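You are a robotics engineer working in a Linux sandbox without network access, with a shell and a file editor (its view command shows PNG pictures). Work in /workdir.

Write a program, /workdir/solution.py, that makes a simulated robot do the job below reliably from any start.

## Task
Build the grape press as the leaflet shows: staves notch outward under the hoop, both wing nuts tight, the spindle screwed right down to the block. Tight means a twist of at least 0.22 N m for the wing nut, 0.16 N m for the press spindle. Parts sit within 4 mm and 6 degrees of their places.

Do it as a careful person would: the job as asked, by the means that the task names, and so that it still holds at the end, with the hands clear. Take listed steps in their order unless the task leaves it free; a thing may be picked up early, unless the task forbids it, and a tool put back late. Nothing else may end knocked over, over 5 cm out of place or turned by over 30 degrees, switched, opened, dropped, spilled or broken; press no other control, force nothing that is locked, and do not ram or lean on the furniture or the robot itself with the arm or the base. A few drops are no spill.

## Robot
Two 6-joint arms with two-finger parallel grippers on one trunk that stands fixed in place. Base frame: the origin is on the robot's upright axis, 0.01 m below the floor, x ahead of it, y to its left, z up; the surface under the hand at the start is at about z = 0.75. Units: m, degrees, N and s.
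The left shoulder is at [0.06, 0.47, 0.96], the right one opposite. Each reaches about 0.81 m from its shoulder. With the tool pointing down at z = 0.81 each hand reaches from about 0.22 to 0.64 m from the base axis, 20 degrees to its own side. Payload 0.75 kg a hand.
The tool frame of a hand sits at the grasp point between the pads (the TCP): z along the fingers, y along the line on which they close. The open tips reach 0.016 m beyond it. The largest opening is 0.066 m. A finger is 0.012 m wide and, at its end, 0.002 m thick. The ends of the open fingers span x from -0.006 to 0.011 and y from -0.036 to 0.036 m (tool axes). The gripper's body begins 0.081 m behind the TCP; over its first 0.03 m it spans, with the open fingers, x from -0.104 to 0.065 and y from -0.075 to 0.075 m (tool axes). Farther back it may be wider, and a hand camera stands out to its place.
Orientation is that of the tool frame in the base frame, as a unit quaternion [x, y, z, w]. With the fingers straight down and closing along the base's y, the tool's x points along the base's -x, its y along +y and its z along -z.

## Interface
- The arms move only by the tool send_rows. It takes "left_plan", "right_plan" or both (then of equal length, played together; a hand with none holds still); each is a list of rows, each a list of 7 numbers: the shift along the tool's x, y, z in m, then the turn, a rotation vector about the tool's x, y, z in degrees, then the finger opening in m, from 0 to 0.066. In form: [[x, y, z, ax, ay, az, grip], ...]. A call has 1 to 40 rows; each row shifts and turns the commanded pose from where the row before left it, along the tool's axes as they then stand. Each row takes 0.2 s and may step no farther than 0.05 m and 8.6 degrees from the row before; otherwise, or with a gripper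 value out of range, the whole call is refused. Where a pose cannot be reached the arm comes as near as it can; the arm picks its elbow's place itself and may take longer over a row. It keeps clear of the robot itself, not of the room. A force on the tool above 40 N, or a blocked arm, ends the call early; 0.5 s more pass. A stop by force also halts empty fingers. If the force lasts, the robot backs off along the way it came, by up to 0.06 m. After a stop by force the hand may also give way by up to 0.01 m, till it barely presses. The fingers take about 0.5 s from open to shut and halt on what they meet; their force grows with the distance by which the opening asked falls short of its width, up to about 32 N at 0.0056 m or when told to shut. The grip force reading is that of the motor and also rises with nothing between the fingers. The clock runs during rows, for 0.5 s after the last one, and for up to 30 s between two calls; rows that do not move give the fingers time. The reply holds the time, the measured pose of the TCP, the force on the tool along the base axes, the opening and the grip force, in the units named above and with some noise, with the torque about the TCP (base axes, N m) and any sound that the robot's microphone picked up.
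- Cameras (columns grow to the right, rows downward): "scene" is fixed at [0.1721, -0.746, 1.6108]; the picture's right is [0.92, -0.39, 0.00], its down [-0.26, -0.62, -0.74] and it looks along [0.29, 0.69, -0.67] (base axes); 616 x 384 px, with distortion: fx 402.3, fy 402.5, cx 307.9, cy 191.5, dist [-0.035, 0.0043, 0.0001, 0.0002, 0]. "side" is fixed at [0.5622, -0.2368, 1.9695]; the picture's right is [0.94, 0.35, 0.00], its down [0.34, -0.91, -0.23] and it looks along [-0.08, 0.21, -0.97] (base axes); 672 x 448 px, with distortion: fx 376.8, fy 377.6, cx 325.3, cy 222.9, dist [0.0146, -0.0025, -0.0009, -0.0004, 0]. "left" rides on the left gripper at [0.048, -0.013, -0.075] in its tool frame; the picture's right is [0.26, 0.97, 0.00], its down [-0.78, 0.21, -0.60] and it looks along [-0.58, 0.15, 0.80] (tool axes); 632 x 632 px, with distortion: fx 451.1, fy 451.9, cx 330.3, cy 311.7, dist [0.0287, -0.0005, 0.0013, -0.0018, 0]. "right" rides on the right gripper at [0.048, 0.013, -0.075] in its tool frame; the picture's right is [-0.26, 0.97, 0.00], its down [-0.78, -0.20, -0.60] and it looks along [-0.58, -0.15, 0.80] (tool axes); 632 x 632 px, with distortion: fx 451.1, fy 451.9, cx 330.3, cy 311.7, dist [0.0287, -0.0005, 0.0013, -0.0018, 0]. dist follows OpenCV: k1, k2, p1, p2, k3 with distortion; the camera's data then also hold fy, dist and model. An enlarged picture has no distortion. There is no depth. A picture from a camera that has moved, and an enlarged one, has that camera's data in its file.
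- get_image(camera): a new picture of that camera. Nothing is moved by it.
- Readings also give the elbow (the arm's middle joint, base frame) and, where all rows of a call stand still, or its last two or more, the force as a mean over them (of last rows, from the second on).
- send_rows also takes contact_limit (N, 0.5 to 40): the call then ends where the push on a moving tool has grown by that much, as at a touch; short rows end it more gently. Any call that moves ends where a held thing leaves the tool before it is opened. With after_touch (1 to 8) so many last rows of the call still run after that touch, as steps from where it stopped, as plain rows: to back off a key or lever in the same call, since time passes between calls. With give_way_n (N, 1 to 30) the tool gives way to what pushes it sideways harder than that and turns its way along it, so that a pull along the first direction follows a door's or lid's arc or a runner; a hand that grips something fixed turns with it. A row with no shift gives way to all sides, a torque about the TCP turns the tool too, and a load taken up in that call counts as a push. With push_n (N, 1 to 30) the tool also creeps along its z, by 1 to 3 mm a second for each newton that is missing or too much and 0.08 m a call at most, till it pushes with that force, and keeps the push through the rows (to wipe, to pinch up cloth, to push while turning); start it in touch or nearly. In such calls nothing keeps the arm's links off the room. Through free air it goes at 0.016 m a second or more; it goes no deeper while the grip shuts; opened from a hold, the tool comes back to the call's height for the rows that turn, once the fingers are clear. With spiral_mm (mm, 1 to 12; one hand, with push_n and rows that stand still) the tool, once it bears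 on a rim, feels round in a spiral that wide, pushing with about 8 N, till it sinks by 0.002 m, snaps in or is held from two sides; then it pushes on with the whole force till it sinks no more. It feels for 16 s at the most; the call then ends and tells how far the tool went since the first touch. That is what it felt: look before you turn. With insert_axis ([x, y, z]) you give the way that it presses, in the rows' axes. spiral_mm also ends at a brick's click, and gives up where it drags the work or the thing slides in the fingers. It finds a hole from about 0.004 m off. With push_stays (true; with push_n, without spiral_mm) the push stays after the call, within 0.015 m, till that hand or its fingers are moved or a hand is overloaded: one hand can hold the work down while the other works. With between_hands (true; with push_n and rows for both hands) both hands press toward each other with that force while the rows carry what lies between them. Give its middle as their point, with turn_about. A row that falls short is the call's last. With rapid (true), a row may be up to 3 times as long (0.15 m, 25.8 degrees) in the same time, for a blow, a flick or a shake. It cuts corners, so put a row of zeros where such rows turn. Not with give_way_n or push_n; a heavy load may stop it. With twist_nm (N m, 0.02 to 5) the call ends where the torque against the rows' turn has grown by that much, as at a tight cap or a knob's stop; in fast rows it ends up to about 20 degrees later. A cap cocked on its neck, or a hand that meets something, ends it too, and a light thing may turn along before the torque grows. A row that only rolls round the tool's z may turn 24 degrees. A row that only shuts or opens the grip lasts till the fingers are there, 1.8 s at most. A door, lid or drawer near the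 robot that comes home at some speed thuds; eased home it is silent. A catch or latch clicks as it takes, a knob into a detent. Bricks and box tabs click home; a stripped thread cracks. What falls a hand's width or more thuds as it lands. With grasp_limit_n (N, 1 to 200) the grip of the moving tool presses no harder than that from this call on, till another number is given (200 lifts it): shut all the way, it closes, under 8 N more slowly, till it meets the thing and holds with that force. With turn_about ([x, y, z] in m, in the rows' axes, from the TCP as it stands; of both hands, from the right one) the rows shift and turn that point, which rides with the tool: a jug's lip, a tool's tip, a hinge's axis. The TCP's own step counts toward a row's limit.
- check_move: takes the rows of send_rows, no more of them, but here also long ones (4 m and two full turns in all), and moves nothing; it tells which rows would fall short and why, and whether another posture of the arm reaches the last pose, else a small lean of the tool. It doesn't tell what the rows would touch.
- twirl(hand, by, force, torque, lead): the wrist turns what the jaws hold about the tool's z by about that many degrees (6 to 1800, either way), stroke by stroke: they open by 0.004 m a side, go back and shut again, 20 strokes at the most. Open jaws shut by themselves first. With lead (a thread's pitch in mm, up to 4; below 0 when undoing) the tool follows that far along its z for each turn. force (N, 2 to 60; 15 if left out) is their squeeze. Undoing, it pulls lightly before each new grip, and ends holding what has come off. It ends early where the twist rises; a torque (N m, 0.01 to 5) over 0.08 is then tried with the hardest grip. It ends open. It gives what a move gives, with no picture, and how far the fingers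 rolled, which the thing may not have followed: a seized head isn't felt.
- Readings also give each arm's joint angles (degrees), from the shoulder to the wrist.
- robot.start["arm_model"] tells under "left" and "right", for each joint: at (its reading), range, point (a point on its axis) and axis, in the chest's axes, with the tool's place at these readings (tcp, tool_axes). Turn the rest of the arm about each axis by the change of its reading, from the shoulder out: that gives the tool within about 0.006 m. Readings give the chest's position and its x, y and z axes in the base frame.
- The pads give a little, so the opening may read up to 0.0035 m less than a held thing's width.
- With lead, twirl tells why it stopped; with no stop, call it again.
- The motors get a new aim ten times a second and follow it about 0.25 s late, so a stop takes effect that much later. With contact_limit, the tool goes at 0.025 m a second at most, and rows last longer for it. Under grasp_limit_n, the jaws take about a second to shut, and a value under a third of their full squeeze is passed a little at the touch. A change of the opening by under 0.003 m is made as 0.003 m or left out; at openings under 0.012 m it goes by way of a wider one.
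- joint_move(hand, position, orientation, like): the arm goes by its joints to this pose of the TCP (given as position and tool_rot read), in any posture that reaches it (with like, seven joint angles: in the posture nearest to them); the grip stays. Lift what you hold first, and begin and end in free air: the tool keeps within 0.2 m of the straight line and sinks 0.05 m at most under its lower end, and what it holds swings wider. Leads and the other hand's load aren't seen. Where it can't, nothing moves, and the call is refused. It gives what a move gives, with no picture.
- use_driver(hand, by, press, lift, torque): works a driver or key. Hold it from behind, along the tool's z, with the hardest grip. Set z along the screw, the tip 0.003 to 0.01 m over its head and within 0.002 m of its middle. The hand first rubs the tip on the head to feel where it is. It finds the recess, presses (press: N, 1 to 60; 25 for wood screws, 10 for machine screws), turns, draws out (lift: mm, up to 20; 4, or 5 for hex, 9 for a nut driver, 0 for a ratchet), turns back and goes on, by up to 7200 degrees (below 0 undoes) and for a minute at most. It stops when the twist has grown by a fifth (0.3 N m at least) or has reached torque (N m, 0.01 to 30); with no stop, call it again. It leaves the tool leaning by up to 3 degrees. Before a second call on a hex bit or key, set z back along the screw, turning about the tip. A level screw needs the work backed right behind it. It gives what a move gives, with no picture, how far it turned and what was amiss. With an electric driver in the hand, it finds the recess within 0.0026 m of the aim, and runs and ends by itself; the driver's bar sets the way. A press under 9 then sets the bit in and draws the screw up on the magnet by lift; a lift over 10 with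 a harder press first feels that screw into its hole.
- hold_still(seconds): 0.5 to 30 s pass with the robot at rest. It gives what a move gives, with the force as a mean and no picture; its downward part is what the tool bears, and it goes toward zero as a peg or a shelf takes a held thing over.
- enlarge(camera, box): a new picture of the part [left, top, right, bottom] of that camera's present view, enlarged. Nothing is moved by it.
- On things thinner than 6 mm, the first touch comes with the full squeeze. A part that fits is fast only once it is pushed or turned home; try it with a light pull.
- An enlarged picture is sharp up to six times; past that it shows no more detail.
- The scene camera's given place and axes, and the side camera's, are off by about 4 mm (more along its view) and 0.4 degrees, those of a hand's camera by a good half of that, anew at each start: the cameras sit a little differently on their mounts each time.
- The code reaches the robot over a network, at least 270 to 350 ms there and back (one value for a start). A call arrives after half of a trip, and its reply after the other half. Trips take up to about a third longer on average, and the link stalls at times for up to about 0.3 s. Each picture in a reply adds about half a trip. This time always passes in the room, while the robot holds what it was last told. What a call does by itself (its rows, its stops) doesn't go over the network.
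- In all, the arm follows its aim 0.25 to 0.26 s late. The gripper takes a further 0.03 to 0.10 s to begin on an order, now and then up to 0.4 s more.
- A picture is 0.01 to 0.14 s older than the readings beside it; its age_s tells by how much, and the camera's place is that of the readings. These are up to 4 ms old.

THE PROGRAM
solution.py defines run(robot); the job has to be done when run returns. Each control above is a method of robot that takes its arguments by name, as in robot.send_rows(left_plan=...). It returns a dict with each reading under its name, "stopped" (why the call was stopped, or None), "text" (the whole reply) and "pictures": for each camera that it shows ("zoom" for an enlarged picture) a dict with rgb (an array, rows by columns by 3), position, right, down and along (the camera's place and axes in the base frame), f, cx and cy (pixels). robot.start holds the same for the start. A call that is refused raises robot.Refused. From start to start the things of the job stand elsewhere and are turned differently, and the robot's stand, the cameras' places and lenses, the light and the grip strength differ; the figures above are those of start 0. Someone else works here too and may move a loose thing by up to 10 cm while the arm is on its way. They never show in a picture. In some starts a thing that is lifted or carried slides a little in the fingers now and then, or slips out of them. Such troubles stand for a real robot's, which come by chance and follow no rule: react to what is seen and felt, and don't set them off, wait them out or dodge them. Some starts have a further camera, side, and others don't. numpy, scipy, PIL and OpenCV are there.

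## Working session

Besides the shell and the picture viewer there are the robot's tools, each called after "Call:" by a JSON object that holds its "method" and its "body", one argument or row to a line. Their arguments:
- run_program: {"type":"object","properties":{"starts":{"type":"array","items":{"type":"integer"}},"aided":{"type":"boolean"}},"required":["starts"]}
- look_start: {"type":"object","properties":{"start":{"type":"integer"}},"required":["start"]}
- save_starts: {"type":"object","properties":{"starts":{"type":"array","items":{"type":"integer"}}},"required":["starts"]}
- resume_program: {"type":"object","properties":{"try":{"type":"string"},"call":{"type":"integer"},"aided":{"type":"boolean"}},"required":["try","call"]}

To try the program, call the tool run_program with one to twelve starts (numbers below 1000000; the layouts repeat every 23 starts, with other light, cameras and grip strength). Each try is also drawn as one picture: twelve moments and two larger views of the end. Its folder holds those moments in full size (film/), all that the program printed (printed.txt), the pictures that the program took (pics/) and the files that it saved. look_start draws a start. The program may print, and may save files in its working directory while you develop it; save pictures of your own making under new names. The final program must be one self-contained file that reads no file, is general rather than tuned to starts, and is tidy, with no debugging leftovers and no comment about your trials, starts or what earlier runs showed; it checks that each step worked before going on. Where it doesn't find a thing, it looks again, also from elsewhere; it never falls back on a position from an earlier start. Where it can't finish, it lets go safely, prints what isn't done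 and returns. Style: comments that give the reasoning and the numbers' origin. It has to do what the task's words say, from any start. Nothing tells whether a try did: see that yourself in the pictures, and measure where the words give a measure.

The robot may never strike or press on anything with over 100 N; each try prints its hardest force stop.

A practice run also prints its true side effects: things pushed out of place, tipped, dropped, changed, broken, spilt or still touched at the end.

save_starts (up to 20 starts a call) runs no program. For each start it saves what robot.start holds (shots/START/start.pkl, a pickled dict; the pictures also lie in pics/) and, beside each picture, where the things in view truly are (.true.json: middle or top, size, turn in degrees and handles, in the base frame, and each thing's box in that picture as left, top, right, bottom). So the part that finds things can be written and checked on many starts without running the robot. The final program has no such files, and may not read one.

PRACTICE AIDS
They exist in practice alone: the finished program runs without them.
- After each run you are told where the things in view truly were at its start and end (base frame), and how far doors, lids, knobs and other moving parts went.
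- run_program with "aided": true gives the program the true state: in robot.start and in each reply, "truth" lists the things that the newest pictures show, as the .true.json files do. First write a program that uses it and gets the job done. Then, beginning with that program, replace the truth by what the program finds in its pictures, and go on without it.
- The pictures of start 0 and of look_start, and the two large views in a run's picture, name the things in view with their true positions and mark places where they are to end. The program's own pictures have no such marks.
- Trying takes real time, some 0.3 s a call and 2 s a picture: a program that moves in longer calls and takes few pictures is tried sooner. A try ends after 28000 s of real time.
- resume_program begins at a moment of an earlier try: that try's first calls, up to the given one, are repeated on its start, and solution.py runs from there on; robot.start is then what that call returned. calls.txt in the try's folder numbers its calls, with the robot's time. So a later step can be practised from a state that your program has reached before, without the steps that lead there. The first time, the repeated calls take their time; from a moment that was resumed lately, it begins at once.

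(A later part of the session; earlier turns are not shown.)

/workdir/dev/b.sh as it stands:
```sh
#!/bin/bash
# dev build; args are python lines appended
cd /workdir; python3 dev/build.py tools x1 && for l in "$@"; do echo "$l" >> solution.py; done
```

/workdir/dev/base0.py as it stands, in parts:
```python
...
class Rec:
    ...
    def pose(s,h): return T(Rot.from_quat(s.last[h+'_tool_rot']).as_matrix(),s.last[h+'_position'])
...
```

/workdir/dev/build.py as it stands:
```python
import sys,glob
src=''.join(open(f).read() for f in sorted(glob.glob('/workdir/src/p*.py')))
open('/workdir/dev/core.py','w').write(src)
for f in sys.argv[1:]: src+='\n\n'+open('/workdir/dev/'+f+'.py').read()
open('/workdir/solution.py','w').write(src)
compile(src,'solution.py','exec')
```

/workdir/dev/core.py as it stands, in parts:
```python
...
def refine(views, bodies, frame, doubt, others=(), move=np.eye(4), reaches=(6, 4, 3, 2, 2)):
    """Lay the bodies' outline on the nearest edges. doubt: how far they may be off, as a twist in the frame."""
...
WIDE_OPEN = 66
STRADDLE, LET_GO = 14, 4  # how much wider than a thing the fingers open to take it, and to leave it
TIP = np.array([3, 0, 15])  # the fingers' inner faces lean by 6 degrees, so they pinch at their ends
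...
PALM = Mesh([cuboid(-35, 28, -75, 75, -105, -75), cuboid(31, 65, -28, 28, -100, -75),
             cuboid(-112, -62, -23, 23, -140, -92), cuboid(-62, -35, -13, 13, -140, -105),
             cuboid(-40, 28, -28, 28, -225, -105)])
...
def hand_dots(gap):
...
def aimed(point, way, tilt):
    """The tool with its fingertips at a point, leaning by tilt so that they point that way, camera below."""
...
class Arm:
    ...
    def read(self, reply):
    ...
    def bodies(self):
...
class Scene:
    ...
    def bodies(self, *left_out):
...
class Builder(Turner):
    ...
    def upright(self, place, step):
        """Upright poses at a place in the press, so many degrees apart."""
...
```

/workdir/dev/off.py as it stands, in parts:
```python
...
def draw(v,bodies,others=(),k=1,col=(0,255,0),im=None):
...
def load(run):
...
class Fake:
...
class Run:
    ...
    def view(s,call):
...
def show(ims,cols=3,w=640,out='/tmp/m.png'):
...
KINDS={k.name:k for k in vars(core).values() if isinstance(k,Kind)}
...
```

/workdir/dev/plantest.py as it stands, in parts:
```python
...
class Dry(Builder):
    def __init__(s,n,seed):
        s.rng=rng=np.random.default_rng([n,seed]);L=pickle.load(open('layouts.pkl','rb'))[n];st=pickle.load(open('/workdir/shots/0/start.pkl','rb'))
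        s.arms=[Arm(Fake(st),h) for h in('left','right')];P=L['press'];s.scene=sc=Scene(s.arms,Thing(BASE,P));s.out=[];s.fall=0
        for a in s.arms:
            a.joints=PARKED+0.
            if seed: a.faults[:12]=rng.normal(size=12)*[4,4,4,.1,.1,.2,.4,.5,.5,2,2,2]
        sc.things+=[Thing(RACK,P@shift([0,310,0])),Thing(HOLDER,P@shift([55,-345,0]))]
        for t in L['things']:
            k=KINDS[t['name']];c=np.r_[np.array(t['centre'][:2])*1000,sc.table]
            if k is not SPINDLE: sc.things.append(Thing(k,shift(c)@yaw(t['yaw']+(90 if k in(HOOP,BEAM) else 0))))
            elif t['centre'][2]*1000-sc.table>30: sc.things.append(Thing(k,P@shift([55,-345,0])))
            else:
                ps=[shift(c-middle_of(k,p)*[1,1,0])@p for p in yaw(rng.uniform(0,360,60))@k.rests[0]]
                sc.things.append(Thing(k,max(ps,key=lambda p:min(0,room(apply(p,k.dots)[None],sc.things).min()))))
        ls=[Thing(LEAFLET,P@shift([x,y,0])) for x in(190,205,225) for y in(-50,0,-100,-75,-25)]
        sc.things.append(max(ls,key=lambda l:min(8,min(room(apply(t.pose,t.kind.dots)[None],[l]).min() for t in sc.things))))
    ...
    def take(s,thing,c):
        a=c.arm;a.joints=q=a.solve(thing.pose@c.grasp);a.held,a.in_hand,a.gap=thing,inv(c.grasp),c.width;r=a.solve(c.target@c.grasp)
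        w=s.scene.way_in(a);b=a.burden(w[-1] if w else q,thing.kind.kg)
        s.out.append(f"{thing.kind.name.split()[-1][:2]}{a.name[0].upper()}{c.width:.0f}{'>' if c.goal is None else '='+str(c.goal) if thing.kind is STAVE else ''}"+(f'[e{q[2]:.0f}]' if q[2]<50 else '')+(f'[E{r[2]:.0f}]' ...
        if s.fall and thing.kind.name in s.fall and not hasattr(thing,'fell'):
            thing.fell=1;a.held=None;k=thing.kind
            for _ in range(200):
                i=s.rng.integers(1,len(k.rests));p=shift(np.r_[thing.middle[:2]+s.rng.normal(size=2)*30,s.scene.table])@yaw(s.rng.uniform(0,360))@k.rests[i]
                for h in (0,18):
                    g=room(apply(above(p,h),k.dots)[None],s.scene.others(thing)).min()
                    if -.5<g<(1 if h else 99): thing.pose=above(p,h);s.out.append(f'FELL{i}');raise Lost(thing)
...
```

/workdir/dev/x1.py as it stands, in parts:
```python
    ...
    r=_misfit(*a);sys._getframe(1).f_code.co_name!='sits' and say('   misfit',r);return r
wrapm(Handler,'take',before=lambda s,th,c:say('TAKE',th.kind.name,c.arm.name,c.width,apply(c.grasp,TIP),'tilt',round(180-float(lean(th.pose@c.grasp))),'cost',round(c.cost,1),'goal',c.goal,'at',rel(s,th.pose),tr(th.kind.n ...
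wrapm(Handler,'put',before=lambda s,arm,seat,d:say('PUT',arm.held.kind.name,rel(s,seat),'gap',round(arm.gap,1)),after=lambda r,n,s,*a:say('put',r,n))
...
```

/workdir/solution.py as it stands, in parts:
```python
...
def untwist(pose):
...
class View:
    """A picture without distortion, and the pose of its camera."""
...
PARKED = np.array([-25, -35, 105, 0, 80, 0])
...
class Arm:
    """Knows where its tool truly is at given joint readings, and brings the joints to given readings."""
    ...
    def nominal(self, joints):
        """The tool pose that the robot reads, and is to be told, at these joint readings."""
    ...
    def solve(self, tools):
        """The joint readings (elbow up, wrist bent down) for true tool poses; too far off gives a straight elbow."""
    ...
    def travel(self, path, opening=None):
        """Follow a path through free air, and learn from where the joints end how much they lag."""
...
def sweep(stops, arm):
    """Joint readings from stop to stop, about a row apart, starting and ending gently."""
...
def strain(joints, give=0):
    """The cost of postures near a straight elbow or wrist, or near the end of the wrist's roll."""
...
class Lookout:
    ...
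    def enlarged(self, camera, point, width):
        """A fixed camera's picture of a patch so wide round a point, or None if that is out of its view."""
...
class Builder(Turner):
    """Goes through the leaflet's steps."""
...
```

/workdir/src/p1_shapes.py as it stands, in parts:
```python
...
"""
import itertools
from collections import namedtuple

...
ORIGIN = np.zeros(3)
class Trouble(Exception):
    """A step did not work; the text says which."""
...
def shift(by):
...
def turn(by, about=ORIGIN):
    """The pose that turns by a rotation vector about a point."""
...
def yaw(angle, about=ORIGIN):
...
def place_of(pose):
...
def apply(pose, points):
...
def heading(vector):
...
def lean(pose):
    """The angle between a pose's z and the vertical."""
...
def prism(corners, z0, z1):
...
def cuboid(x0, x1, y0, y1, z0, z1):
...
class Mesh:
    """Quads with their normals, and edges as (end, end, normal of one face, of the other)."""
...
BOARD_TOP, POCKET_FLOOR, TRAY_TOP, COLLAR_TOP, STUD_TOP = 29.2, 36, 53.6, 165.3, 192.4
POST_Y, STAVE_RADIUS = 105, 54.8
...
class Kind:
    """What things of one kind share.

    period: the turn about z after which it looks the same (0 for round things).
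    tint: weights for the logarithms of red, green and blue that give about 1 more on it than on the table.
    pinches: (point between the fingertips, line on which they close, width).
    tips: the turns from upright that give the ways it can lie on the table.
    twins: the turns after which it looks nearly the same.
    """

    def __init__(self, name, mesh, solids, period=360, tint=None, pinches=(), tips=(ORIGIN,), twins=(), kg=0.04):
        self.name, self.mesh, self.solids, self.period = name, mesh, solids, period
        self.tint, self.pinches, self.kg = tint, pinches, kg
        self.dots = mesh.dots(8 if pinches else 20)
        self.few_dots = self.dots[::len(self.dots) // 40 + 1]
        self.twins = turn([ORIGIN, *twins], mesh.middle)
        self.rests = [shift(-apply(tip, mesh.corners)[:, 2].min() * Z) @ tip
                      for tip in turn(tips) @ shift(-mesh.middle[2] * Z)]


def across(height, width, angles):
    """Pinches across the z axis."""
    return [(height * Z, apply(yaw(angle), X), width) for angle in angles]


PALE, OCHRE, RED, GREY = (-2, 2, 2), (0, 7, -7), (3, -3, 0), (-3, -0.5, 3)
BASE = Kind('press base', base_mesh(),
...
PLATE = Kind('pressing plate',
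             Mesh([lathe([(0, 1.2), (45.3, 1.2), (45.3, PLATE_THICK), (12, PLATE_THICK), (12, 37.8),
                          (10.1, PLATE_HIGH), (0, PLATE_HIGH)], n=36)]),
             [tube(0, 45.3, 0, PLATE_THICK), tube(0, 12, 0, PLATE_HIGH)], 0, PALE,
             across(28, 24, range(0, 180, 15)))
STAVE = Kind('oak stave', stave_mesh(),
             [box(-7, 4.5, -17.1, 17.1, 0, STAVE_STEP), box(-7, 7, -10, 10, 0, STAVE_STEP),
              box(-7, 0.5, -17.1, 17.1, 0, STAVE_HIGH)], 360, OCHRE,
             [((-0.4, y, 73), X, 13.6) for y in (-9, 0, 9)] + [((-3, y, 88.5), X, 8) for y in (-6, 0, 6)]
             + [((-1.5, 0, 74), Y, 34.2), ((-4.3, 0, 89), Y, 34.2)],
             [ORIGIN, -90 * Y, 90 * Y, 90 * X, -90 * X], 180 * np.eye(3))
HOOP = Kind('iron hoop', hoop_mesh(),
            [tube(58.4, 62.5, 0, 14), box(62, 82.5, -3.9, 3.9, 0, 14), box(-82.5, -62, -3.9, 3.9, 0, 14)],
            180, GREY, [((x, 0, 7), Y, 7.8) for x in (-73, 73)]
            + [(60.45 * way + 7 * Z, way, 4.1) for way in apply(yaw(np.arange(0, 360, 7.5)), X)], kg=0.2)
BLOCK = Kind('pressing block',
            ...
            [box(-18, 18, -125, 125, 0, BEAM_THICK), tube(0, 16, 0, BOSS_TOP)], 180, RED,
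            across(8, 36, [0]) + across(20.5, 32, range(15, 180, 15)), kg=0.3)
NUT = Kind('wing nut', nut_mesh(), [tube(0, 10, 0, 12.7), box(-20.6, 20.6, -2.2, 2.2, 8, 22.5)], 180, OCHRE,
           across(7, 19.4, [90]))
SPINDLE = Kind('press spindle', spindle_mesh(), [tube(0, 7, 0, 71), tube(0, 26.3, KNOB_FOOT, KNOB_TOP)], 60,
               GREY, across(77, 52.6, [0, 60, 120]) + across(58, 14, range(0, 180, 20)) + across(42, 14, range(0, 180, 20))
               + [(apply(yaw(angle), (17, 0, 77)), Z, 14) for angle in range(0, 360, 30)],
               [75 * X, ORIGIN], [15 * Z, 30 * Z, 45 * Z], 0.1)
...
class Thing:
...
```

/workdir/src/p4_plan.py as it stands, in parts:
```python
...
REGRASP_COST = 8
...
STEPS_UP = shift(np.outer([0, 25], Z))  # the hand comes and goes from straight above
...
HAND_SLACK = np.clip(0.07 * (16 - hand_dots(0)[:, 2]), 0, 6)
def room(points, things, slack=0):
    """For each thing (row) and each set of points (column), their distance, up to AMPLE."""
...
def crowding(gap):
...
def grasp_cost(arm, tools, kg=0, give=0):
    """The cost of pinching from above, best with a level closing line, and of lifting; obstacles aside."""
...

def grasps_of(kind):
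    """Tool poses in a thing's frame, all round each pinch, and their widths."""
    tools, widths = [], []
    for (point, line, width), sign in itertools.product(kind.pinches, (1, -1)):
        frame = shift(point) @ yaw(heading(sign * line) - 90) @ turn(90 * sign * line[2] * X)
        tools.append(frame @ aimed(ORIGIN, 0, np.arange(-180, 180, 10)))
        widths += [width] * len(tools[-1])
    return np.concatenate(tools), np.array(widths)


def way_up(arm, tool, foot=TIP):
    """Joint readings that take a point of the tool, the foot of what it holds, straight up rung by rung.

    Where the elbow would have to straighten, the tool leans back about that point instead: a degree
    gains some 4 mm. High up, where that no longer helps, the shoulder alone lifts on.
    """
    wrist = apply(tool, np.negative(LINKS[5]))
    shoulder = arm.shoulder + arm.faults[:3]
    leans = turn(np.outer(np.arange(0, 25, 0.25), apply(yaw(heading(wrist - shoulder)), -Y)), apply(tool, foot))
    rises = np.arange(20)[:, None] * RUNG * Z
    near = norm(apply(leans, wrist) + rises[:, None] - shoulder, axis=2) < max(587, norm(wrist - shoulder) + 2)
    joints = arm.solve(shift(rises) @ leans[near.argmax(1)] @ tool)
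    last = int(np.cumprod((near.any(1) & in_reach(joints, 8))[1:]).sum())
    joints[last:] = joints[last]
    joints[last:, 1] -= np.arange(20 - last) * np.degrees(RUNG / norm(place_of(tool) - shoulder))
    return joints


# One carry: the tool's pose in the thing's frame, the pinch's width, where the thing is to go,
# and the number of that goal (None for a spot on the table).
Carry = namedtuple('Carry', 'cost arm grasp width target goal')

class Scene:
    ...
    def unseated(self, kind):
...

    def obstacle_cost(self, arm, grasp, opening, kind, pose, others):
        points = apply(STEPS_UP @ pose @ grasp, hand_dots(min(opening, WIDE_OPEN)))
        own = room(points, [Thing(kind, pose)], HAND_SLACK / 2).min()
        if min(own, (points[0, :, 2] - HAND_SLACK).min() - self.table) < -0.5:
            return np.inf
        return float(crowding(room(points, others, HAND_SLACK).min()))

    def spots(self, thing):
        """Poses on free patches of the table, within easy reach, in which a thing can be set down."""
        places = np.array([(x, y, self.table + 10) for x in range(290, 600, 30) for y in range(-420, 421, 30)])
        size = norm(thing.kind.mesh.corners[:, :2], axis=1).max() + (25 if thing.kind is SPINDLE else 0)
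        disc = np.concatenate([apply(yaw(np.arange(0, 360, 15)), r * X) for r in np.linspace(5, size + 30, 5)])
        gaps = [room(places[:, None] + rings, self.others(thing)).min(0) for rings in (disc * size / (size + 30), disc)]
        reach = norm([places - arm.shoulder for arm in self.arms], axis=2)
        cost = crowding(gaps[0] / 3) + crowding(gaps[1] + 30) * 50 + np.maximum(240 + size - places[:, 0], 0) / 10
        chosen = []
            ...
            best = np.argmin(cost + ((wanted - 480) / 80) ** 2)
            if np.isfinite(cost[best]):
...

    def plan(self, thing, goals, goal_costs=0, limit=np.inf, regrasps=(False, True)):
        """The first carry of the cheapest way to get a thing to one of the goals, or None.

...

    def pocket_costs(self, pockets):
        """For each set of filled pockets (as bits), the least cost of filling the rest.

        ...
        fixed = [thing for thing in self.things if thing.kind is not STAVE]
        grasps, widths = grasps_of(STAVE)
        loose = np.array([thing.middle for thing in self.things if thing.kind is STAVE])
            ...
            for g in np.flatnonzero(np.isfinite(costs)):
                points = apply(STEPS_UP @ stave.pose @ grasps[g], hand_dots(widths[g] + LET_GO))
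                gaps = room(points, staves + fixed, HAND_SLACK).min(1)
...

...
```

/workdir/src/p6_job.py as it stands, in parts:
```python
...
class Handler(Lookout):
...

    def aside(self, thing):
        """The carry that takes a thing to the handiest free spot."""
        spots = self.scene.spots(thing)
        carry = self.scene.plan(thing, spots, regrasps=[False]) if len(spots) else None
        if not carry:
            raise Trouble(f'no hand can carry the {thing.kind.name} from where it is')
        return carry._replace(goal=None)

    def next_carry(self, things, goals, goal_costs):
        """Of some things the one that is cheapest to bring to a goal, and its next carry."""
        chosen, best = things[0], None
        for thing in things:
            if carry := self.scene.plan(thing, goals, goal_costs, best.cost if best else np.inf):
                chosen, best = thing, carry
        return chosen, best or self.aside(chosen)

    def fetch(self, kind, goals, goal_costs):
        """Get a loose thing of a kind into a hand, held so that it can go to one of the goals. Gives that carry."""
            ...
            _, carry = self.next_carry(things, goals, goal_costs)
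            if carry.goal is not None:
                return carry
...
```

```bash
cd /workdir; cat dev/ed.py; cp -r src /tmp/src_ctx6; cat > /tmp/e.py <<'E'
import sys;sys.path.insert(0,'/workdir/dev')
def sub(f,a,b):
    f='/workdir/src/'+f;s=open(f).read();assert s.count(a)==1,(s.count(a),a);open(f,'w').write(s.replace(a,b))
def between(f,a,b,new):
    f='/workdir/src/'+f;s=open(f).read();assert s.count(a)==1,(s.count(a),a);i=s.index(a);j=s.index(b,i);open(f,'w').write(s[:i]+new+s[j:])
E
cat > /tmp/a.py <<'E'
exec(open('/tmp/e.py').read())
f='p1_shapes.py'
sub(f,"""    pinches: (point between the fingertips, line on which they close, width).
""","""    pinches: where it can be taken; things without any are fixed.
""")
between(f,'def across(','PALE, OCHRE','''# The point between the fingertips, the line on which they close, the width there, how much less
# firm it is (as a cost for planning), and how far the fingertips go past the point.
Pinch = namedtuple('Pinch', 'point line width cost bite', defaults=(0, 0))


def across(height, width, angles, cost=0):
    """Pinches across the z axis."""
    return [Pinch(height * Z, apply(yaw(angle), X), width, cost) for angle in angles]


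''')
between(f,"             [((-0.4, y, 73), X, 13.6)","             [ORIGIN, -90 * Y","""             [Pinch((-0.4, y, 73), X, 13.6) for y in (-9, 0, 9)] + [Pinch((-3, y, 88.5), X, 8) for y in (-6, 0, 6)]
             + [Pinch((-1.5, 0, 74), Y, 34.2), Pinch((-4.3, 0, 89), Y, 34.2)]
             # From corner to corner, for pockets that no arm faces; and lower down, for a stave that has fallen.
             + [Pinch((-1.3, 0, 71), apply(yaw(angle), Y), 36, 3, 7) for angle in (-19, 19)]
             + [Pinch((-1.5, y, z), line, width, 4) for z in (12, 45)
                for y, line, width in ((0, Y, 34.2), (-9, X, 13.6), (9, X, 13.6))],
""")
sub(f,"[((x, 0, 7), Y, 7.8) for","[Pinch((x, 0, 7), Y, 7.8) for")
sub(f,"[(60.45 * way + 7 * Z, way, 4.1)","[Pinch(60.45 * way + 7 * Z, way, 4.1)")
sub(f,"across(20.5, 32, range(15, 180, 15))","across(20.5, 32, range(15, 180, 15), 1)")
sub(f,"[(apply(yaw(angle), (17, 0, 77)), Z, 14)","[Pinch(apply(yaw(angle), (17, 0, 77)), Z, 14)")
sub(f,"import itertools\n","import functools\nimport itertools\n")
f='p4_plan.py'
between(f,'def grasps_of(','def way_up(','''@functools.cache
def grasps_of(kind):
    """Tool poses in a thing's frame, all round each pinch where the hand is clear of it, their widths and costs."""
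    found = []
    for (point, line, width, cost, bite), sign in itertools.product(kind.pinches, (1, -1)):
        frame = shift(point) @ yaw(heading(sign * line) - 90) @ turn(90 * sign * line[2] * X)
        tools = frame @ aimed(ORIGIN, 0, np.arange(-180, 180, 7.5)) @ shift(bite * Z)
        hands = apply(tools, hand_dots(min(width + STRADDLE, WIDE_OPEN)))
        clear = room(hands, [Thing(kind, np.eye(4))], HAND_SLACK / 2)[0] > -0.5
        found += [(tool, width, cost) for tool in tools[clear]]
    return [np.array(column) for column in zip(*found)]


''')
between(f,'    def obstacle_cost(','    def spots(','''    def reach_costs(self, kind, poses):
        """The cost of each grasp (last axis) for each arm with a thing at each pose (first axis), on a bare table."""
        tools = poses[:, None] @ grasps_of(kind)[0]
        clear = (tools[..., 2, :3] @ PALM.corners.T).min(-1) + tools[..., 2, 3] > self.table + HAND_SLACK.max()
        return np.stack([np.where(clear, grasp_cost(arm, tools, kind.kg), np.inf) for arm in self.arms], 1)

    def obstacle_cost(self, grasp, opening, kind, pose, others):
        points = apply(STEPS_UP @ pose @ grasp, hand_dots(min(opening, WIDE_OPEN)))
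        own = room(points, [Thing(kind, pose)], HAND_SLACK / 2).min()
        if min(own, (points[0, :, 2] - HAND_SLACK).min() - self.table) < -0.5:
            return np.inf
        return float(crowding(room(points, others, HAND_SLACK).min()))

''')
between(f,'    def plan(','    def pocket_costs(','''    def plan(self, thing, goals, goal_costs=0, limit=np.inf, regrasps=0):
        """The first carry of the cheapest way, with up to so many regrasps, to get a thing to a goal; or None.

        Costs start out without obstacles; those of the best way are filled in until it stays the best.
        """
        kind, others, first_spot = thing.kind, self.others(thing), 1 + len(goals)
        grasps, widths, doubts = grasps_of(kind)
        poses = np.concatenate([thing.pose[None], goals] + ([self.spots(thing)] if regrasps else []))
        cost, checked = self.reach_costs(kind, poses) + doubts / 2, set()
        for k, arm in enumerate(self.arms):
            if arm.held is thing:  # the grasp it has counts as one more, and may go a little past the limits
                checked.add((0, k, len(grasps)))
                grasps, widths = np.concatenate([grasps, inv(arm.in_hand)[None]]), np.r_[widths, arm.gap]
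                cost = np.pad(cost[1:], [(1, 0), (0, 0), (0, 1)], constant_values=np.inf)
                cost[:, k, -1] = np.r_[0, grasp_cost(arm, poses[1:] @ grasps[-1], kind.kg, 6)]
        cost[1:first_spot] += np.reshape(goal_costs, (-1, 1, 1))
        if kind in (NUT, SPINDLE) and np.allclose(place_of(goals), place_of(goals[0])):
            # The goals are turns about a thread, and the first stroke must be long for it to catch.
            blocked = [np.roll(cost[1:first_spot], k, 0) > 7 for k in range(len(goals) // 3 + 1)]
            cost[1:first_spot] += 20 * np.maximum.accumulate(blocked).mean(0) ** 2
        while True:
            # What is still to pay once the thing is at a pose, with no regrasp left, with one, and so on.
            to_pay = [np.r_[np.inf, np.zeros(len(goals)), np.full(len(poses) - first_spot, np.inf)][:, None, None]]
            for _ in range(regrasps):
                onward = (cost[first_spot:] + (cost + to_pay[-1]).min(0)).min((1, 2), keepdims=True)
                to_pay.append(np.concatenate([to_pay[0][:first_spot], REGRASP_COST + onward]))
            nodes, stop = [], 0
            while not 0 < stop < first_spot:
                start, total = stop, cost[stop] + cost + to_pay.pop()
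                if total.min() >= limit:
                    return None
                stop, k, g = np.unravel_index(total.argmin(), total.shape)
                if not nodes:
                    carry = Carry(total.min(), self.arms[k], grasps[g], widths[g], poses[stop], stop < first_spot)
                nodes += [(start, k, g), (stop, k, g)]
            if checked.issuperset(nodes):
                return carry
            for stop, k, g in set(nodes) - checked:
                opening = widths[g] + (LET_GO if 0 < stop < first_spot else STRADDLE)
                cost[stop, k, g] += self.obstacle_cost(grasps[g], opening, kind, poses[stop], others)
            checked.update(nodes)

''')
sub(f,"""# and the number of that goal (None for a spot on the table).
Carry = namedtuple('Carry', 'cost arm grasp width target goal')""","""# and whether that is a goal rather than a spot on the table.
Carry = namedtuple('Carry', 'cost arm grasp width target final')""")
between(f,"        grasps, widths = grasps_of(STAVE)","                points = apply(STEPS_UP @ stave.pose","""        grasps, widths, doubts = grasps_of(STAVE)
        loose = self.unseated(STAVE)
        # A grasp that few staves offer in the rack has to be got on the table.
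        in_rack = np.sort(self.reach_costs(STAVE, np.array([thing.pose for thing in loose])), 0)[2]
        fetch = np.minimum(in_rack, REGRASP_COST + self.reach_costs(STAVE, self.spots(loose[0])).min(0))
        filled = (np.arange(256)[:, None] >> np.arange(8)) % 2 == 1
        step = np.full((256, 8), 1000.0)
        for k, (stave, costs) in enumerate(zip(staves, (self.reach_costs(STAVE, pockets) + fetch + doubts).min(1))):
            for g in np.flatnonzero(np.isfinite(costs)):
""")
f='p6_job.py'
between(f,'    def aside(','    def fetch(','''    def aside(self, thing):
        """The carry that takes a thing to the handiest free spot."""
        spots = self.scene.spots(thing)
        carry = self.scene.plan(thing, spots) if len(spots) else None
        if not carry:
            raise Trouble(f'no hand can carry the {thing.kind.name} from where it is')
        return carry._replace(final=False)

    def next_carry(self, things, goals, goal_costs):
        """Of some things the one that is cheapest to bring to a goal, and its next carry."""
        chosen, best, limit = things[0], None, np.inf
        for regrasps, thing in itertools.product(range(3), things):
            if regrasps * REGRASP_COST < limit and (carry := self.scene.plan(thing, goals, goal_costs, limit, regrasps)):
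                chosen, best, limit = thing, carry, carry.cost
        return chosen, best or self.aside(chosen)

''')
sub(f,"if carry.goal is not None:","if carry.final:")
E
python3 /tmp/a.py && python3 dev/build.py && python3 - <<'E'
import re
s=open('/workdir/dev/plantest.py').read()
s=s.replace("k=KINDS[t['name']];c=","if t['name'] in('leaflet','copper coil'): continue\n            k=KINDS[t['name']];c=")
s=s.replace("'>' if c.goal is None else '='+str(c.goal)","'>' if not c.final else '='+str(round(heading((inv(s.scene.base.pose)@c.target)[:3,0])/45)%8)")
open('/workdir/dev/plantest.py','w').write(s)
s=open('/workdir/dev/x1.py').read();s=s.replace("'goal',c.goal","'final',c.final");open('/workdir/dev/x1.py','w').write(s)
E
(dev/py plantest.py psHbBnS 0 20 11 15 4 > /tmp/p1.txt 2>&1 &  dev/py plantest.py psHbBnS 0 0 2 19 18 > /tmp/p2.txt 2>&1; wait); cat /tmp/p1.txt /tmp/p2.txt
```

```text
def sub(f,a,b,n=1):
    import glob
    f=glob.glob('/workdir/src/'+f+'*.py')[0] if '/' not in f else f
    s=open(f).read();assert s.count(a)>=1 and (n==0 or s.count(a)==n),(f,s.count(a),a[:80]);open(f,'w').write(s.replace(a,b))
def between(f,a,z,b):
    "replace from the start of a up to (not including) z"
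    import glob
    f=glob.glob('/workdir/src/'+f+'*.py')[0] if '/' not in f else f
    s=open(f).read();assert s.count(a)==1,(f,s.count(a),a);i=s.index(a);j=s.index(z,i+1) if z else len(s);open(f,'w').write(s[:i]+b+s[j:])
20 [622. -21.] 141s plR24 stL14=2[E45] stL34> stR8=6 stL8=5 stL8> stR34=4 stL34=3 stL14> stR8> stL34> stL34> stL34> **no grasp** hoL4> hoR8 **no hand ** **no hand ** nuR19 sw80 turn71 nuR19>[e38] nuL19 sw75 turn69 spR53 turn40
11 [565. -28.] 231s plR24 stR8=6 stL34> stR34=0[E43] stL36=4 stL8=2 stL34=3 stL14> stR34=1 stL8=5 stL8> stR34> stR34> stR34> stR34> **no grasp** hoL4> hoR8 blR46 beR32[b3.7] nuR19 sw115 turn111 nuR19> nuL19 sw95 turn95 spR14> spR53 turn80
15 [562. -32.] 174s plR24 stL34> stR34=0 stL14=2 stR34=5 stL34=4 stL34=3 stL8> stR8=6 stL34> stR34=1 stL34> stL34> stL34> stL34> stL34> **no grasp** hoL4> hoR8 blR46 beR32 nuR19 sw110 turn124 nuR19> nuL19 sw100 turn95 spR53 turn80
4 [487.  -7.] 30s plR24 stR36=1 stL34=7 stL34=0 stL8=6 stL34=3 stL8=2 stL8=5 stL8=4 hoL4> hoL8 blR46 beR32 nuR19 sw140 turn156 nuR19> nuL19 sw120 turn136 spR14> spR53 turn105
0 [509.  56.] 46s plL24 stL34=7 stL34=3 stL8=0[E40] stL8=6 stL8=1 stL8=5 stL8=2 stL8> stL8=4 hoL8 blR46 beR32 nuR19 sw100 turn120 nuR19> nuL19 sw125 turn153 spR53 turn115
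2 [ 548. -132.] 49s plR24 stR36=7 stR34=4 stL14> stR34=1 stL34> stR8=6 stL14> stR8=5 stL34> stR8=2 stL34=3 stL34> stR8=0 **no hand ** blR46 beR32 nuR19 sw135 turn180 nuR19> nuR19 sw80 turn71 spR53 turn130
19 [556. -60.] 64s plR24 stR34=1 stL8> stR36=7[E47] stR14=6 stL34=2 stL14=5 stL8> stR34=0 stL36=4 stL34=3 hoL4> hoR8 blR46 beR32 nuR19 sw105 turn125 nuR19> nuL19 sw100 turn93 spR53[e50] turn100
18 [ 551. -140.] 74s plR24 stR8=5 stL34=3 stL8> stR34=1 stL34> stR8=4 stL14> stR34=7[E49] stL14> stR8=6 stL14> stR34=0 stL14> stR8=2 **no hand ** blR46 beR32 nuR19 sw130 turn161 nuR19 sw95 turn94 spR53 turn130
```

```bash
cd /workdir; cat > /tmp/a.py <<'E'
import sys
from plantest import *
for n in (11,15,20):
    j=Dry(n,0);sc=j.scene;P=sc.base.pose
    pl=sc.unseated(PLATE)[0];pl.pose=pl.seat=P@shift(TRAY_TOP*Z)
    pockets=j.upright(POCKET_FLOOR*Z,45)@shift(STAVE_RADIUS*X)
    print(n,'yaw',heading(P[:3,0]).round(),'rest',sc.pocket_costs(pockets)[0])
    G,W,D=grasps_of(STAVE);C=sc.reach_costs(STAVE,pockets);S=sc.reach_costs(STAVE,sc.spots(sc.unseated(STAVE)[0])).min(0)
    st=[Thing(STAVE,p,p) for p in pockets];fixed=[t for t in sc.things if t.kind is not STAVE]
    for k in (7,0,1):
        rows=[]
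        for a,g in np.argwhere(np.isfinite(C[k])):
            pts=apply(STEPS_UP@pockets[k]@G[g],hand_dots(W[g]+LET_GO));gp=room(pts,st+fixed,HAND_SLACK).min(1)
            rows.append((round(C[k,a,g],1),'LR'[a],W[g],apply(G[g],TIP).round().tolist(),round(180-float(lean(G[g]))),'spot',S[a,g].round(1),'gaps',gp[(k-1)%8].round(1),gp[(k+1)%8].round(1),gp[8:].min().round(1)))
        seen=set()
        for r in sorted(rows):
            key=(r[1],r[2],r[3][2]>80)
            if key not in seen: seen.add(key);print('  ',k,*r)
print(len(G))
E
dev/py /tmp/a.py
```

```text
11 yaw 4.0 rest 1047.749049275741
   7 0.1 R 13.6 [-2.0, -9.0, 45.0] 38 spot 0.0 gaps -5.4 25.0 -11.4
   7 0.2 R 8.0 [-3.0, -6.0, 88.0] 38 spot 0.0 gaps 5.0 25.0 -9.2
   7 8.4 L 34.2 [-4.0, 0.0, 89.0] 60 spot 0.7 gaps 2.3 2.3 -8.0
   7 9.7 L 34.2 [-2.0, 0.0, 74.0] 60 spot 0.7 gaps -0.6 -0.6 -2.9
   0 1.9 R 36.0 [5.0, 2.0, 69.0] 75 spot 1.7 gaps -1.5 1.6 -7.1
   0 2.1 R 34.2 [-4.0, 0.0, 89.0] 75 spot 1.7 gaps 2.1 2.1 18.2
   0 2.5 R 34.2 [-2.0, 0.0, 74.0] 75 spot 1.7 gaps 1.1 1.1 3.4
   1 1.0 L 8.0 [-3.0, 6.0, 88.0] 45 spot 0.2 gaps 25.0 3.3 -9.6
   1 1.1 L 13.6 [-0.0, 9.0, 73.0] 45 spot 0.2 gaps 25.0 -2.4 -9.5
   1 1.9 R 36.0 [5.0, 2.0, 68.0] 68 spot 1.1 gaps -1.5 2.0 -13.0
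   1 2.6 R 34.2 [-4.0, 0.0, 89.0] 52 spot 0.4 gaps 2.2 2.2 3.3
   1 3.0 R 34.2 [-2.0, 0.0, 74.0] 52 spot 0.4 gaps -1.0 -1.0 0.1
15 yaw -2.0 rest 1044.549342150262
   7 0.0 R 8.0 [-3.0, -6.0, 88.0] 38 spot 0.0 gaps 5.0 25.0 -9.2
   7 0.0 R 13.6 [-0.0, 0.0, 73.0] 38 spot 0.0 gaps 0.1 21.1 -8.2
   7 8.3 L 34.2 [-4.0, 0.0, 89.0] 60 spot 0.7 gaps 2.3 2.3 -8.0
   7 9.4 L 34.2 [-2.0, 0.0, 74.0] 60 spot 0.7 gaps -0.6 -0.6 -2.9
   0 1.2 R 36.0 [4.0, 2.0, 67.0] 52 spot 0.4 gaps -2.0 0.1 -7.7
   0 2.7 R 34.2 [-4.0, 0.0, 89.0] 75 spot 1.7 gaps 2.1 2.1 18.2
   0 3.2 R 34.2 [-2.0, 0.0, 74.0] 75 spot 1.7 gaps 1.1 1.1 3.4
   0 4.6 L 36.0 [5.0, -2.0, 69.0] 75 spot 1.7 gaps 1.6 -1.5 -7.1
   1 1.0 L 13.6 [-0.0, 9.0, 73.0] 45 spot 0.2 gaps 25.0 -2.4 -9.5
   1 1.3 L 8.0 [-3.0, 6.0, 88.0] 45 spot 0.2 gaps 25.0 3.3 -9.6
   1 1.7 R 36.0 [5.0, 2.0, 68.0] 68 spot 1.1 gaps -1.5 2.0 -13.0
   1 2.7 R 34.2 [-4.0, 0.0, 89.0] 52 spot 0.4 gaps 2.2 2.2 3.3
   1 3.0 R 34.2 [-2.0, 0.0, 74.0] 52 spot 0.4 gaps -1.0 -1.0 0.1
20 yaw 7.0 rest 3035.910724364969
   7 1.7 R 13.6 [-2.0, -9.0, 12.0] 75 spot inf gaps -5.2 25.0 -18.9
   7 2.0 R 8.0 [-3.0, -6.0, 88.0] 75 spot 1.7 gaps -1.5 25.0 -3.9
   0 7.4 R 36.0 [5.0, 2.0, 69.0] 75 spot 1.7 gaps -1.5 1.6 -7.1
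   1 4.4 L 13.6 [-0.0, 9.0, 73.0] 52 spot 0.4 gaps 25.0 -1.1 -9.2
   1 4.6 R 34.2 [-4.0, 0.0, 89.0] 82 spot 2.2 gaps 2.4 2.4 -11.4
   1 4.9 L 8.0 [-3.0, 6.0, 88.0] 52 spot 0.4 gaps 25.0 0.7 -5.9
   1 7.2 R 34.2 [-2.0, 0.0, 74.0] 75 spot 1.7 gaps 1.1 1.1 -8.8
1510
```

```bash
cd /workdir; sed -i "s/            rows.append((round/            if gp[8:].min()>0: rows.append((round/; s/gp\[8:\].min().round(1)))/gp[8:].min().round(1),fixed[gp[8:].argmin()].kind.name))/" /tmp/a.py; dev/py /tmp/a.py
```

```text
11 yaw 4.0 rest 1047.749049275741
   0 2.1 R 34.2 [-4.0, 0.0, 89.0] 75 spot 1.7 gaps 2.1 2.1 18.2 pressing plate
   0 2.5 R 34.2 [-2.0, 0.0, 74.0] 75 spot 1.7 gaps 1.1 1.1 3.4 pressing plate
   1 2.6 R 34.2 [-4.0, 0.0, 89.0] 52 spot 0.4 gaps 2.2 2.2 3.3 press base
   1 3.0 R 34.2 [-2.0, 0.0, 74.0] 52 spot 0.4 gaps -1.0 -1.0 0.1 press base
   1 3.2 R 36.0 [4.0, -2.0, 67.0] 52 spot 0.4 gaps 0.1 -2.0 18.0 press base
15 yaw -2.0 rest 1044.549342150262
   0 2.7 R 34.2 [-4.0, 0.0, 89.0] 75 spot 1.7 gaps 2.1 2.1 18.2 pressing plate
   0 3.2 R 34.2 [-2.0, 0.0, 74.0] 75 spot 1.7 gaps 1.1 1.1 3.4 pressing plate
   1 2.3 R 36.0 [4.0, -2.0, 68.0] 60 spot 0.7 gaps 1.5 -1.5 12.6 pressing plate
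   1 2.7 R 34.2 [-4.0, 0.0, 89.0] 52 spot 0.4 gaps 2.2 2.2 3.3 press base
   1 3.0 R 34.2 [-2.0, 0.0, 74.0] 52 spot 0.4 gaps -1.0 -1.0 0.1 press base
20 yaw 7.0 rest 3035.910724364969
1510
```

```bash
cd /workdir; rm -f /tmp/m.png; cat > /tmp/b.py <<'E'
from off import *
st=pickle.load(open('/workdir/shots/0/start.pkl','rb'));print([(j['range']) for j in st['arm_model']['left']['joints']] if 'joints' in st['arm_model']['left'] else st['arm_model']['left'])
out=[]
for run in ('029_start0','029_start6','029_start20'):
    r=Run(run)
    for p in r.P:
        if not p['zoom'] or p['call']<120: continue
        pose=shift(1000*np.array(p['position']));pose[:3,:3]=np.c_[p['right'],p['down'],p['along']];pose=r.ck['job']['fixes'][p['cam']]@pose
        for a in r.arms.values():
            a.read(p['state']);T=inv(pose)@a.tool;c=apply(T,[0,0,-80]);u=c[:2]/c[2]*p['f']+[p['cx'],p['cy']];s=p['f']/c[2]
            d=apply(inv(T),ORIGIN);d/=norm(d)
            if 95*s<u[0]<768-95*s and 95*s<u[1]<480-95*s: out.append((run,p['call'],a.name,d,s,u))
print(len(out))
ims=[]
for want in ([1,0,0],[-1,0,0],[0,1,0],[0,-1,0],[.7,.7,0],[.7,-.7,0]):
    run,c,h,d,s,u=max(out,key=lambda o:o[3]@want);r=Run(run);v=r.view(c);a=r.arms[h];a.read([p for p in r.P if p['call']==c][0]['state']);v.blockers=[]
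    v.rgb=np.uint8(255*(v.rgb/255)**.55);k=2;im=draw(v,a.bodies()[2:],k=k);R=int(125*s*k);x,y=(u*k).astype(int);im=np.pad(im,((R,R),(R,R),(0,0)));ims.append(im[y:y+2*R,x:x+2*R]);print(run,c,d,round(a.gap))
show(ims,3,560)
E
dev/py /tmp/b.py
```

```text
{'at': [31.63, 2.42, 0.0, 82.36, -0.04, 95.99, 31.59], 'range': [[-175.0, 175.0], [-104.0, 70.0], [0.0, 0.0], [2.0, 178.0], [-175.0, 175.0], [-105.0, 126.0], [-175.0, 175.0]], 'point': [[0.06, 0.47, -0.0481], [0.06, 0.47, 0.0], [0.06, 0.47, 0.0], [0.1214, 0.4322, 0.2972], [0.291, 0.3277, 0.3154], [0.3758, 0.2755, 0.3245], [0.3747, 0.2763, 0.2198]], 'axis': [[0.0, 0.0, -1.0], [0.5244, 0.8515, 0.0], [0.0, 0.0, 0.0], [0.5244, 0.8515, 0.0], [-0.848, 0.5222, -0.0909], [0.5243, 0.8515, 0.0007], [0.0111, -0.0077, 0.9999]], 'slides': [False, False, False, False, False, False, False], 'tcp': [0.3737, 0.277, 0.1248], 'tool_axes': [[-0.9999, -0.0003, 0.0103], [-0.0003, 1.0, 0.0077], [-0.0103, 0.0077, -0.9999]]}
69
029_start6 299 [ 0.48  0.32 -0.82] 66
029_start6 1136 [-0.83 -0.26 -0.5 ] 66
029_start6 816 [-0.22  0.69 -0.69] 66
029_start6 139 [-0.08 -0.74 -0.66] 66
029_start6 299 [ 0.48  0.32 -0.82] 66
029_start6 1064 [ 0.31 -0.47 -0.83] 66
```

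View /tmp/m.png

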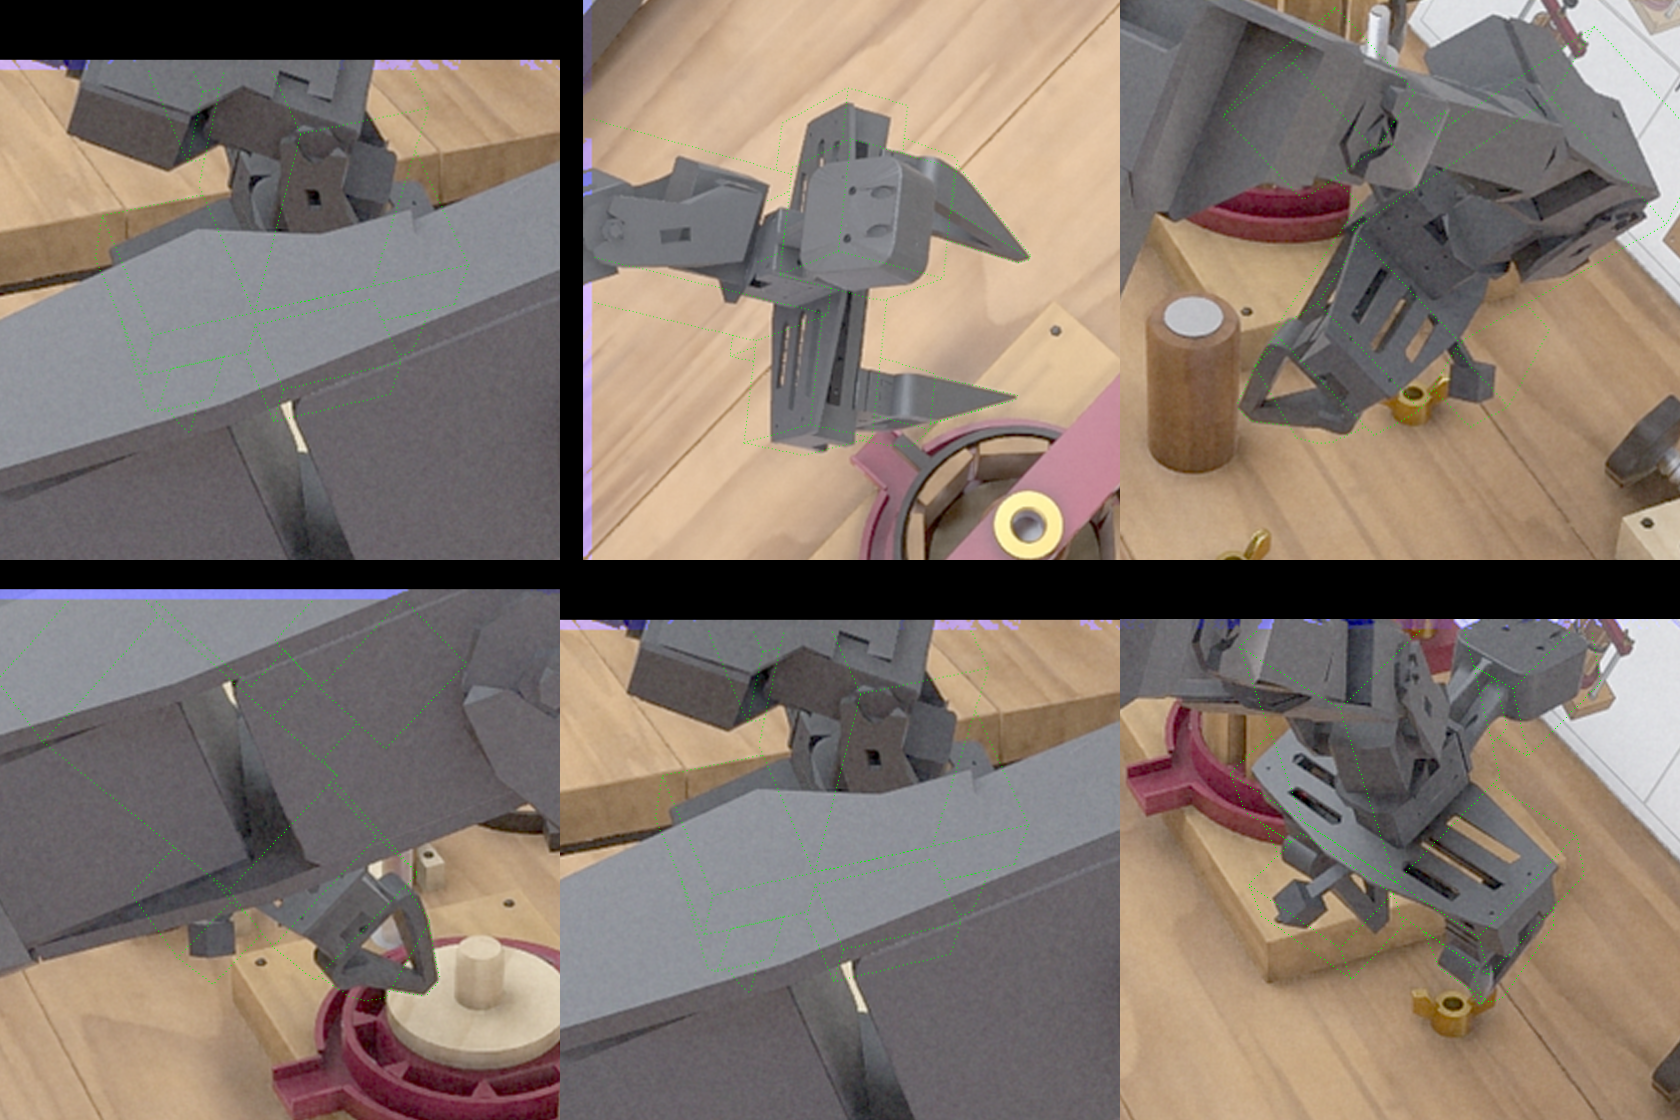

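```bash
cd /workdir; ls runs/029_start0/ck_*; python3 - <<'E'
import pickle,glob,numpy as np,sys
sys.path.insert(0,'dev')
from off import *
M=[]
for f in glob.glob('shots/*/start.pkl'):
    st=pickle.load(open(f,'rb'));M.append([place_of(Arm(Fake(st),h).mount) for h in('left','right')])
M=np.array(M);print(M.min(0),M.max(0))
E
dev/b.sh; cat >> solution.py <<'E'
def test(s):
    arm=s.arms[1];cam=place_of(s.fixes['scene']@View(s.robot.start['pictures']['scene']).pose)
    pts=[(x,y,z) for x in(350,450,550) for y in(-550,-450,-350,-250) for z in(1000,1100,1200)]
    for ax in ([1,0,0],[-1,0,0],[0,1,0],[0,-1,0],[.6,0,-.8],[0,0,1]):
        best=None
        for p in pts:
            d=cam-p;d/=norm(d);R=np.eye(4);R[:3,:3]=Rotation.align_vectors([d],[ax])[0].as_matrix()
            T=shift(p)@turn(np.outer(np.arange(0,360,10),d))@R@shift(90*Z);q=arm.solve(T);c=strain(q)+norm(cam-p)/100+abs(q[:,3])/200
            k=c.argmin()
            if np.isfinite(c[k]) and(best is None or c[k]<best[0]): best=c[k],q[k],np.array(p)
        if best is None: continue
        arm.travel(sweep([arm.joints,PARKED,best[1]],arm));arm.travel([best[1]]);s.enlarged('scene',best[2],260);print(ax,STATE['n'],best)
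    arm.travel(sweep([arm.joints,PARKED],arm))
    for sh in (66,68,69.5):
        rows=[];cur=arm.command
        for pose in arm.nominal(np.linspace(PARKED,[0,sh,45,-100,30,100],30)):
            st=untwist(inv(cur)@pose);cur=pose;rows.append([*(st[:3]/1000).tolist(),*st[3:].tolist(),.05])
        print(sh,s.robot.check_move(right_plan=rows)['text'][:300])
    raise Trouble('x')
Builder.lay_plate=test
E
```

```text
runs/029_start0/ck_1090.pkl
runs/029_start0/ck_1313.pkl
runs/029_start0/ck_133.pkl
runs/029_start0/ck_1517.pkl
runs/029_start0/ck_180.pkl
runs/029_start0/ck_216.pkl
runs/029_start0/ck_256.pkl
runs/029_start0/ck_295.pkl
runs/029_start0/ck_335.pkl
runs/029_start0/ck_375.pkl
runs/029_start0/ck_467.pkl
runs/029_start0/ck_532.pkl
runs/029_start0/ck_834.pkl
runs/029_start0/ck_878.pkl
runs/029_start0/ck_918.pkl
runs/029_start0/ck_98.pkl
[[ 46.77 -13.18 -74.94]
 [ 47.92  11.54 -75.83]] [[ 47.73 -12.41 -74.17]
 [ 48.57  12.18 -74.91]]
```

Call:
{"method": "resume_program", "body": {
  "try": "029_start0",
  "call": 98,
  "aided": true
}}

```text
start 0: the program ran to its end; ended at 229 s after 23 calls; force stops 0; side effects: none; picture: runs/030_start0/film.png
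truly, at the start (base frame, m): oak stave middle [0.621, 0.494, 0.797], turned -146.0 degrees; oak stave middle [0.477, 0.391, 0.797], turned 177.0 degrees; oak stave middle [0.474, 0.326, 0.797], turned 177.0 degrees; oak stave middle [0.386, 0.227, 0.797], turned 55.0 degrees; oak stave middle [0.746, 0.49, 0.797], turned 73.0 degrees; oak stave middle [0.567, 0.386, 0.797], turned 177.0 degrees; oak stave middle [0.563, 0.321, 0.797], turned 177.0 degrees; oak stave middle [0.668, 0.208, 0.797], turned 56.0 degrees; iron hoop middle [0.693, 0.353, 0.757], turned -82.0 degrees; pressing plate middle [0.325, -0.058, 0.77], turned -65.0 degrees; pressing block middle [0.529, -0.184, 0.792], turned -65.0 degrees; press beam middle [0.641, -0.332, 0.761], turned -85.0 degrees; wing nut middle [0.303, -0.242, 0.761], turned 141.0 degrees; wing nut middle [0.401, -0.303, 0.761], turned 139.0 degrees; press spindle middle [0.505, -0.289, 0.767], turned -140.0 degrees
truly, at the end (base frame, m): oak stave middle [0.621, 0.494, 0.797], turned -146.0 degrees; oak stave middle [0.477, 0.391, 0.797], turned 177.0 degrees; oak stave middle [0.474, 0.326, 0.797], turned 177.0 degrees; oak stave middle [0.386, 0.227, 0.797], turned 55.0 degrees; oak stave middle [0.746, 0.49, 0.797], turned 73.0 degrees; oak stave middle [0.567, 0.386, 0.797], turned 177.0 degrees; oak stave middle [0.563, 0.321, 0.797], turned 177.0 degrees; oak stave middle [0.668, 0.208, 0.797], turned 56.0 degrees; iron hoop middle [0.693, 0.353, 0.757], turned -82.0 degrees; pressing plate middle [0.325, -0.058, 0.77], turned -65.0 degrees; pressing block middle [0.529, -0.184, 0.792], turned -65.0 degrees; press beam middle [0.641, -0.332, 0.761], turned -85.0 degrees; wing nut middle [0.303, -0.242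, 0.761], turned 141.0 degrees; wing nut middle [0.401, -0.303, 0.761], turned 139.0 degrees; press spindle middle [0.505, -0.289, 0.767], turned -140.0 degrees
resume 029_start0/ck_98 169.1
[1, 0, 0] 102 (np.float64(5.163895893030229), array([  3.1, -14.1, 108.2, -60.7,  96.6, -68.3]), array([ 350, -550, 1200]))
[-1, 0, 0] 105 (np.float64(5.14704873269693), array([  1.9, -11.4, 104.9, -57.3, 103.7, 111.3]), array([ 350, -550, 1200]))
[0, 1, 0] 109 (np.float64(5.3292283820261055), array([  -0.8,  -30.9,  130.1,  -93.8,   43.6, -142.2]), array([ 350, -550, 1200]))
[0, -1, 0] 112 (np.float64(5.151534668916014), array([  2.2, -12.1, 105.8, -58.2, 101.8,  21.4]), array([ 350, -550, 1200]))
[0.6, 0, -0.8] 115 (np.float64(4.861483764435516), array([ -16.6,  -27.2,  112.1,    0.2,   56.2, -129.1]), array([ 350, -550, 1200]))
66 every row is in reach
68 every row is in reach
69.5 every row is in reach
Stopped: x. Not done: the plate, the staves, the hoop, the block, the beam, the wing nuts, the spindle.
```

```bash
cd /workdir; rm -f /tmp/m.png; cat > /tmp/b.py <<'E'
from off import *
r=Run('030_start0','029_start0/ck_98');a=r.arms['right'];ims=[]
rail=prism([(-14,-75),(20,-75),(28,-20),(28,20),(20,75),(-14,75),(-35,15),(-35,-15)],-108,-75)
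NEW=Mesh([rail,cuboid(42,65,2,26,-95,-71),cuboid(28,42,9,17,-95,-80),cuboid(-112, -62, -23, 23, -140, -92), cuboid(-62, -35, -13, 13, -140, -105),cuboid(-40, 28, -28, 28, -225, -105)])
for c in (102,109,112,115):
    v=r.view(c);a.read([p for p in r.P if p['call']==c][0]['state']);v.blockers=[]
    v.rgb=np.uint8(255*(v.rgb/255)**.55);k=2
    f=refine([v],a.bodies()[3:],a.tool,[3,3,3,.1,.1,.1],reaches=(14,10,6,3));T=f.move@a.tool;print(c,untwist(inv(a.tool)@T),f.support)
    im=draw(v,[(NEW,T)]+[(m,f.move@p) for m,p in a.bodies()[3:]],k=k);ims.append(im[:,288:-288])
show(ims,2,800)
E
dev/py /tmp/b.py
```

```text
102 [ 3.28  0.05 -2.73 -0.02  0.01  0.01] 0.09795713
109 [ 0.52 -0.41  0.71 -0.03 -0.01 -0.01] 0.1943311
112 [-2.16  2.72  0.3   0.04  0.    0.  ] 0.19027968
115 [-3.07 -2.21  2.18 -0.01  0.   -0.02] 0.18369749
```

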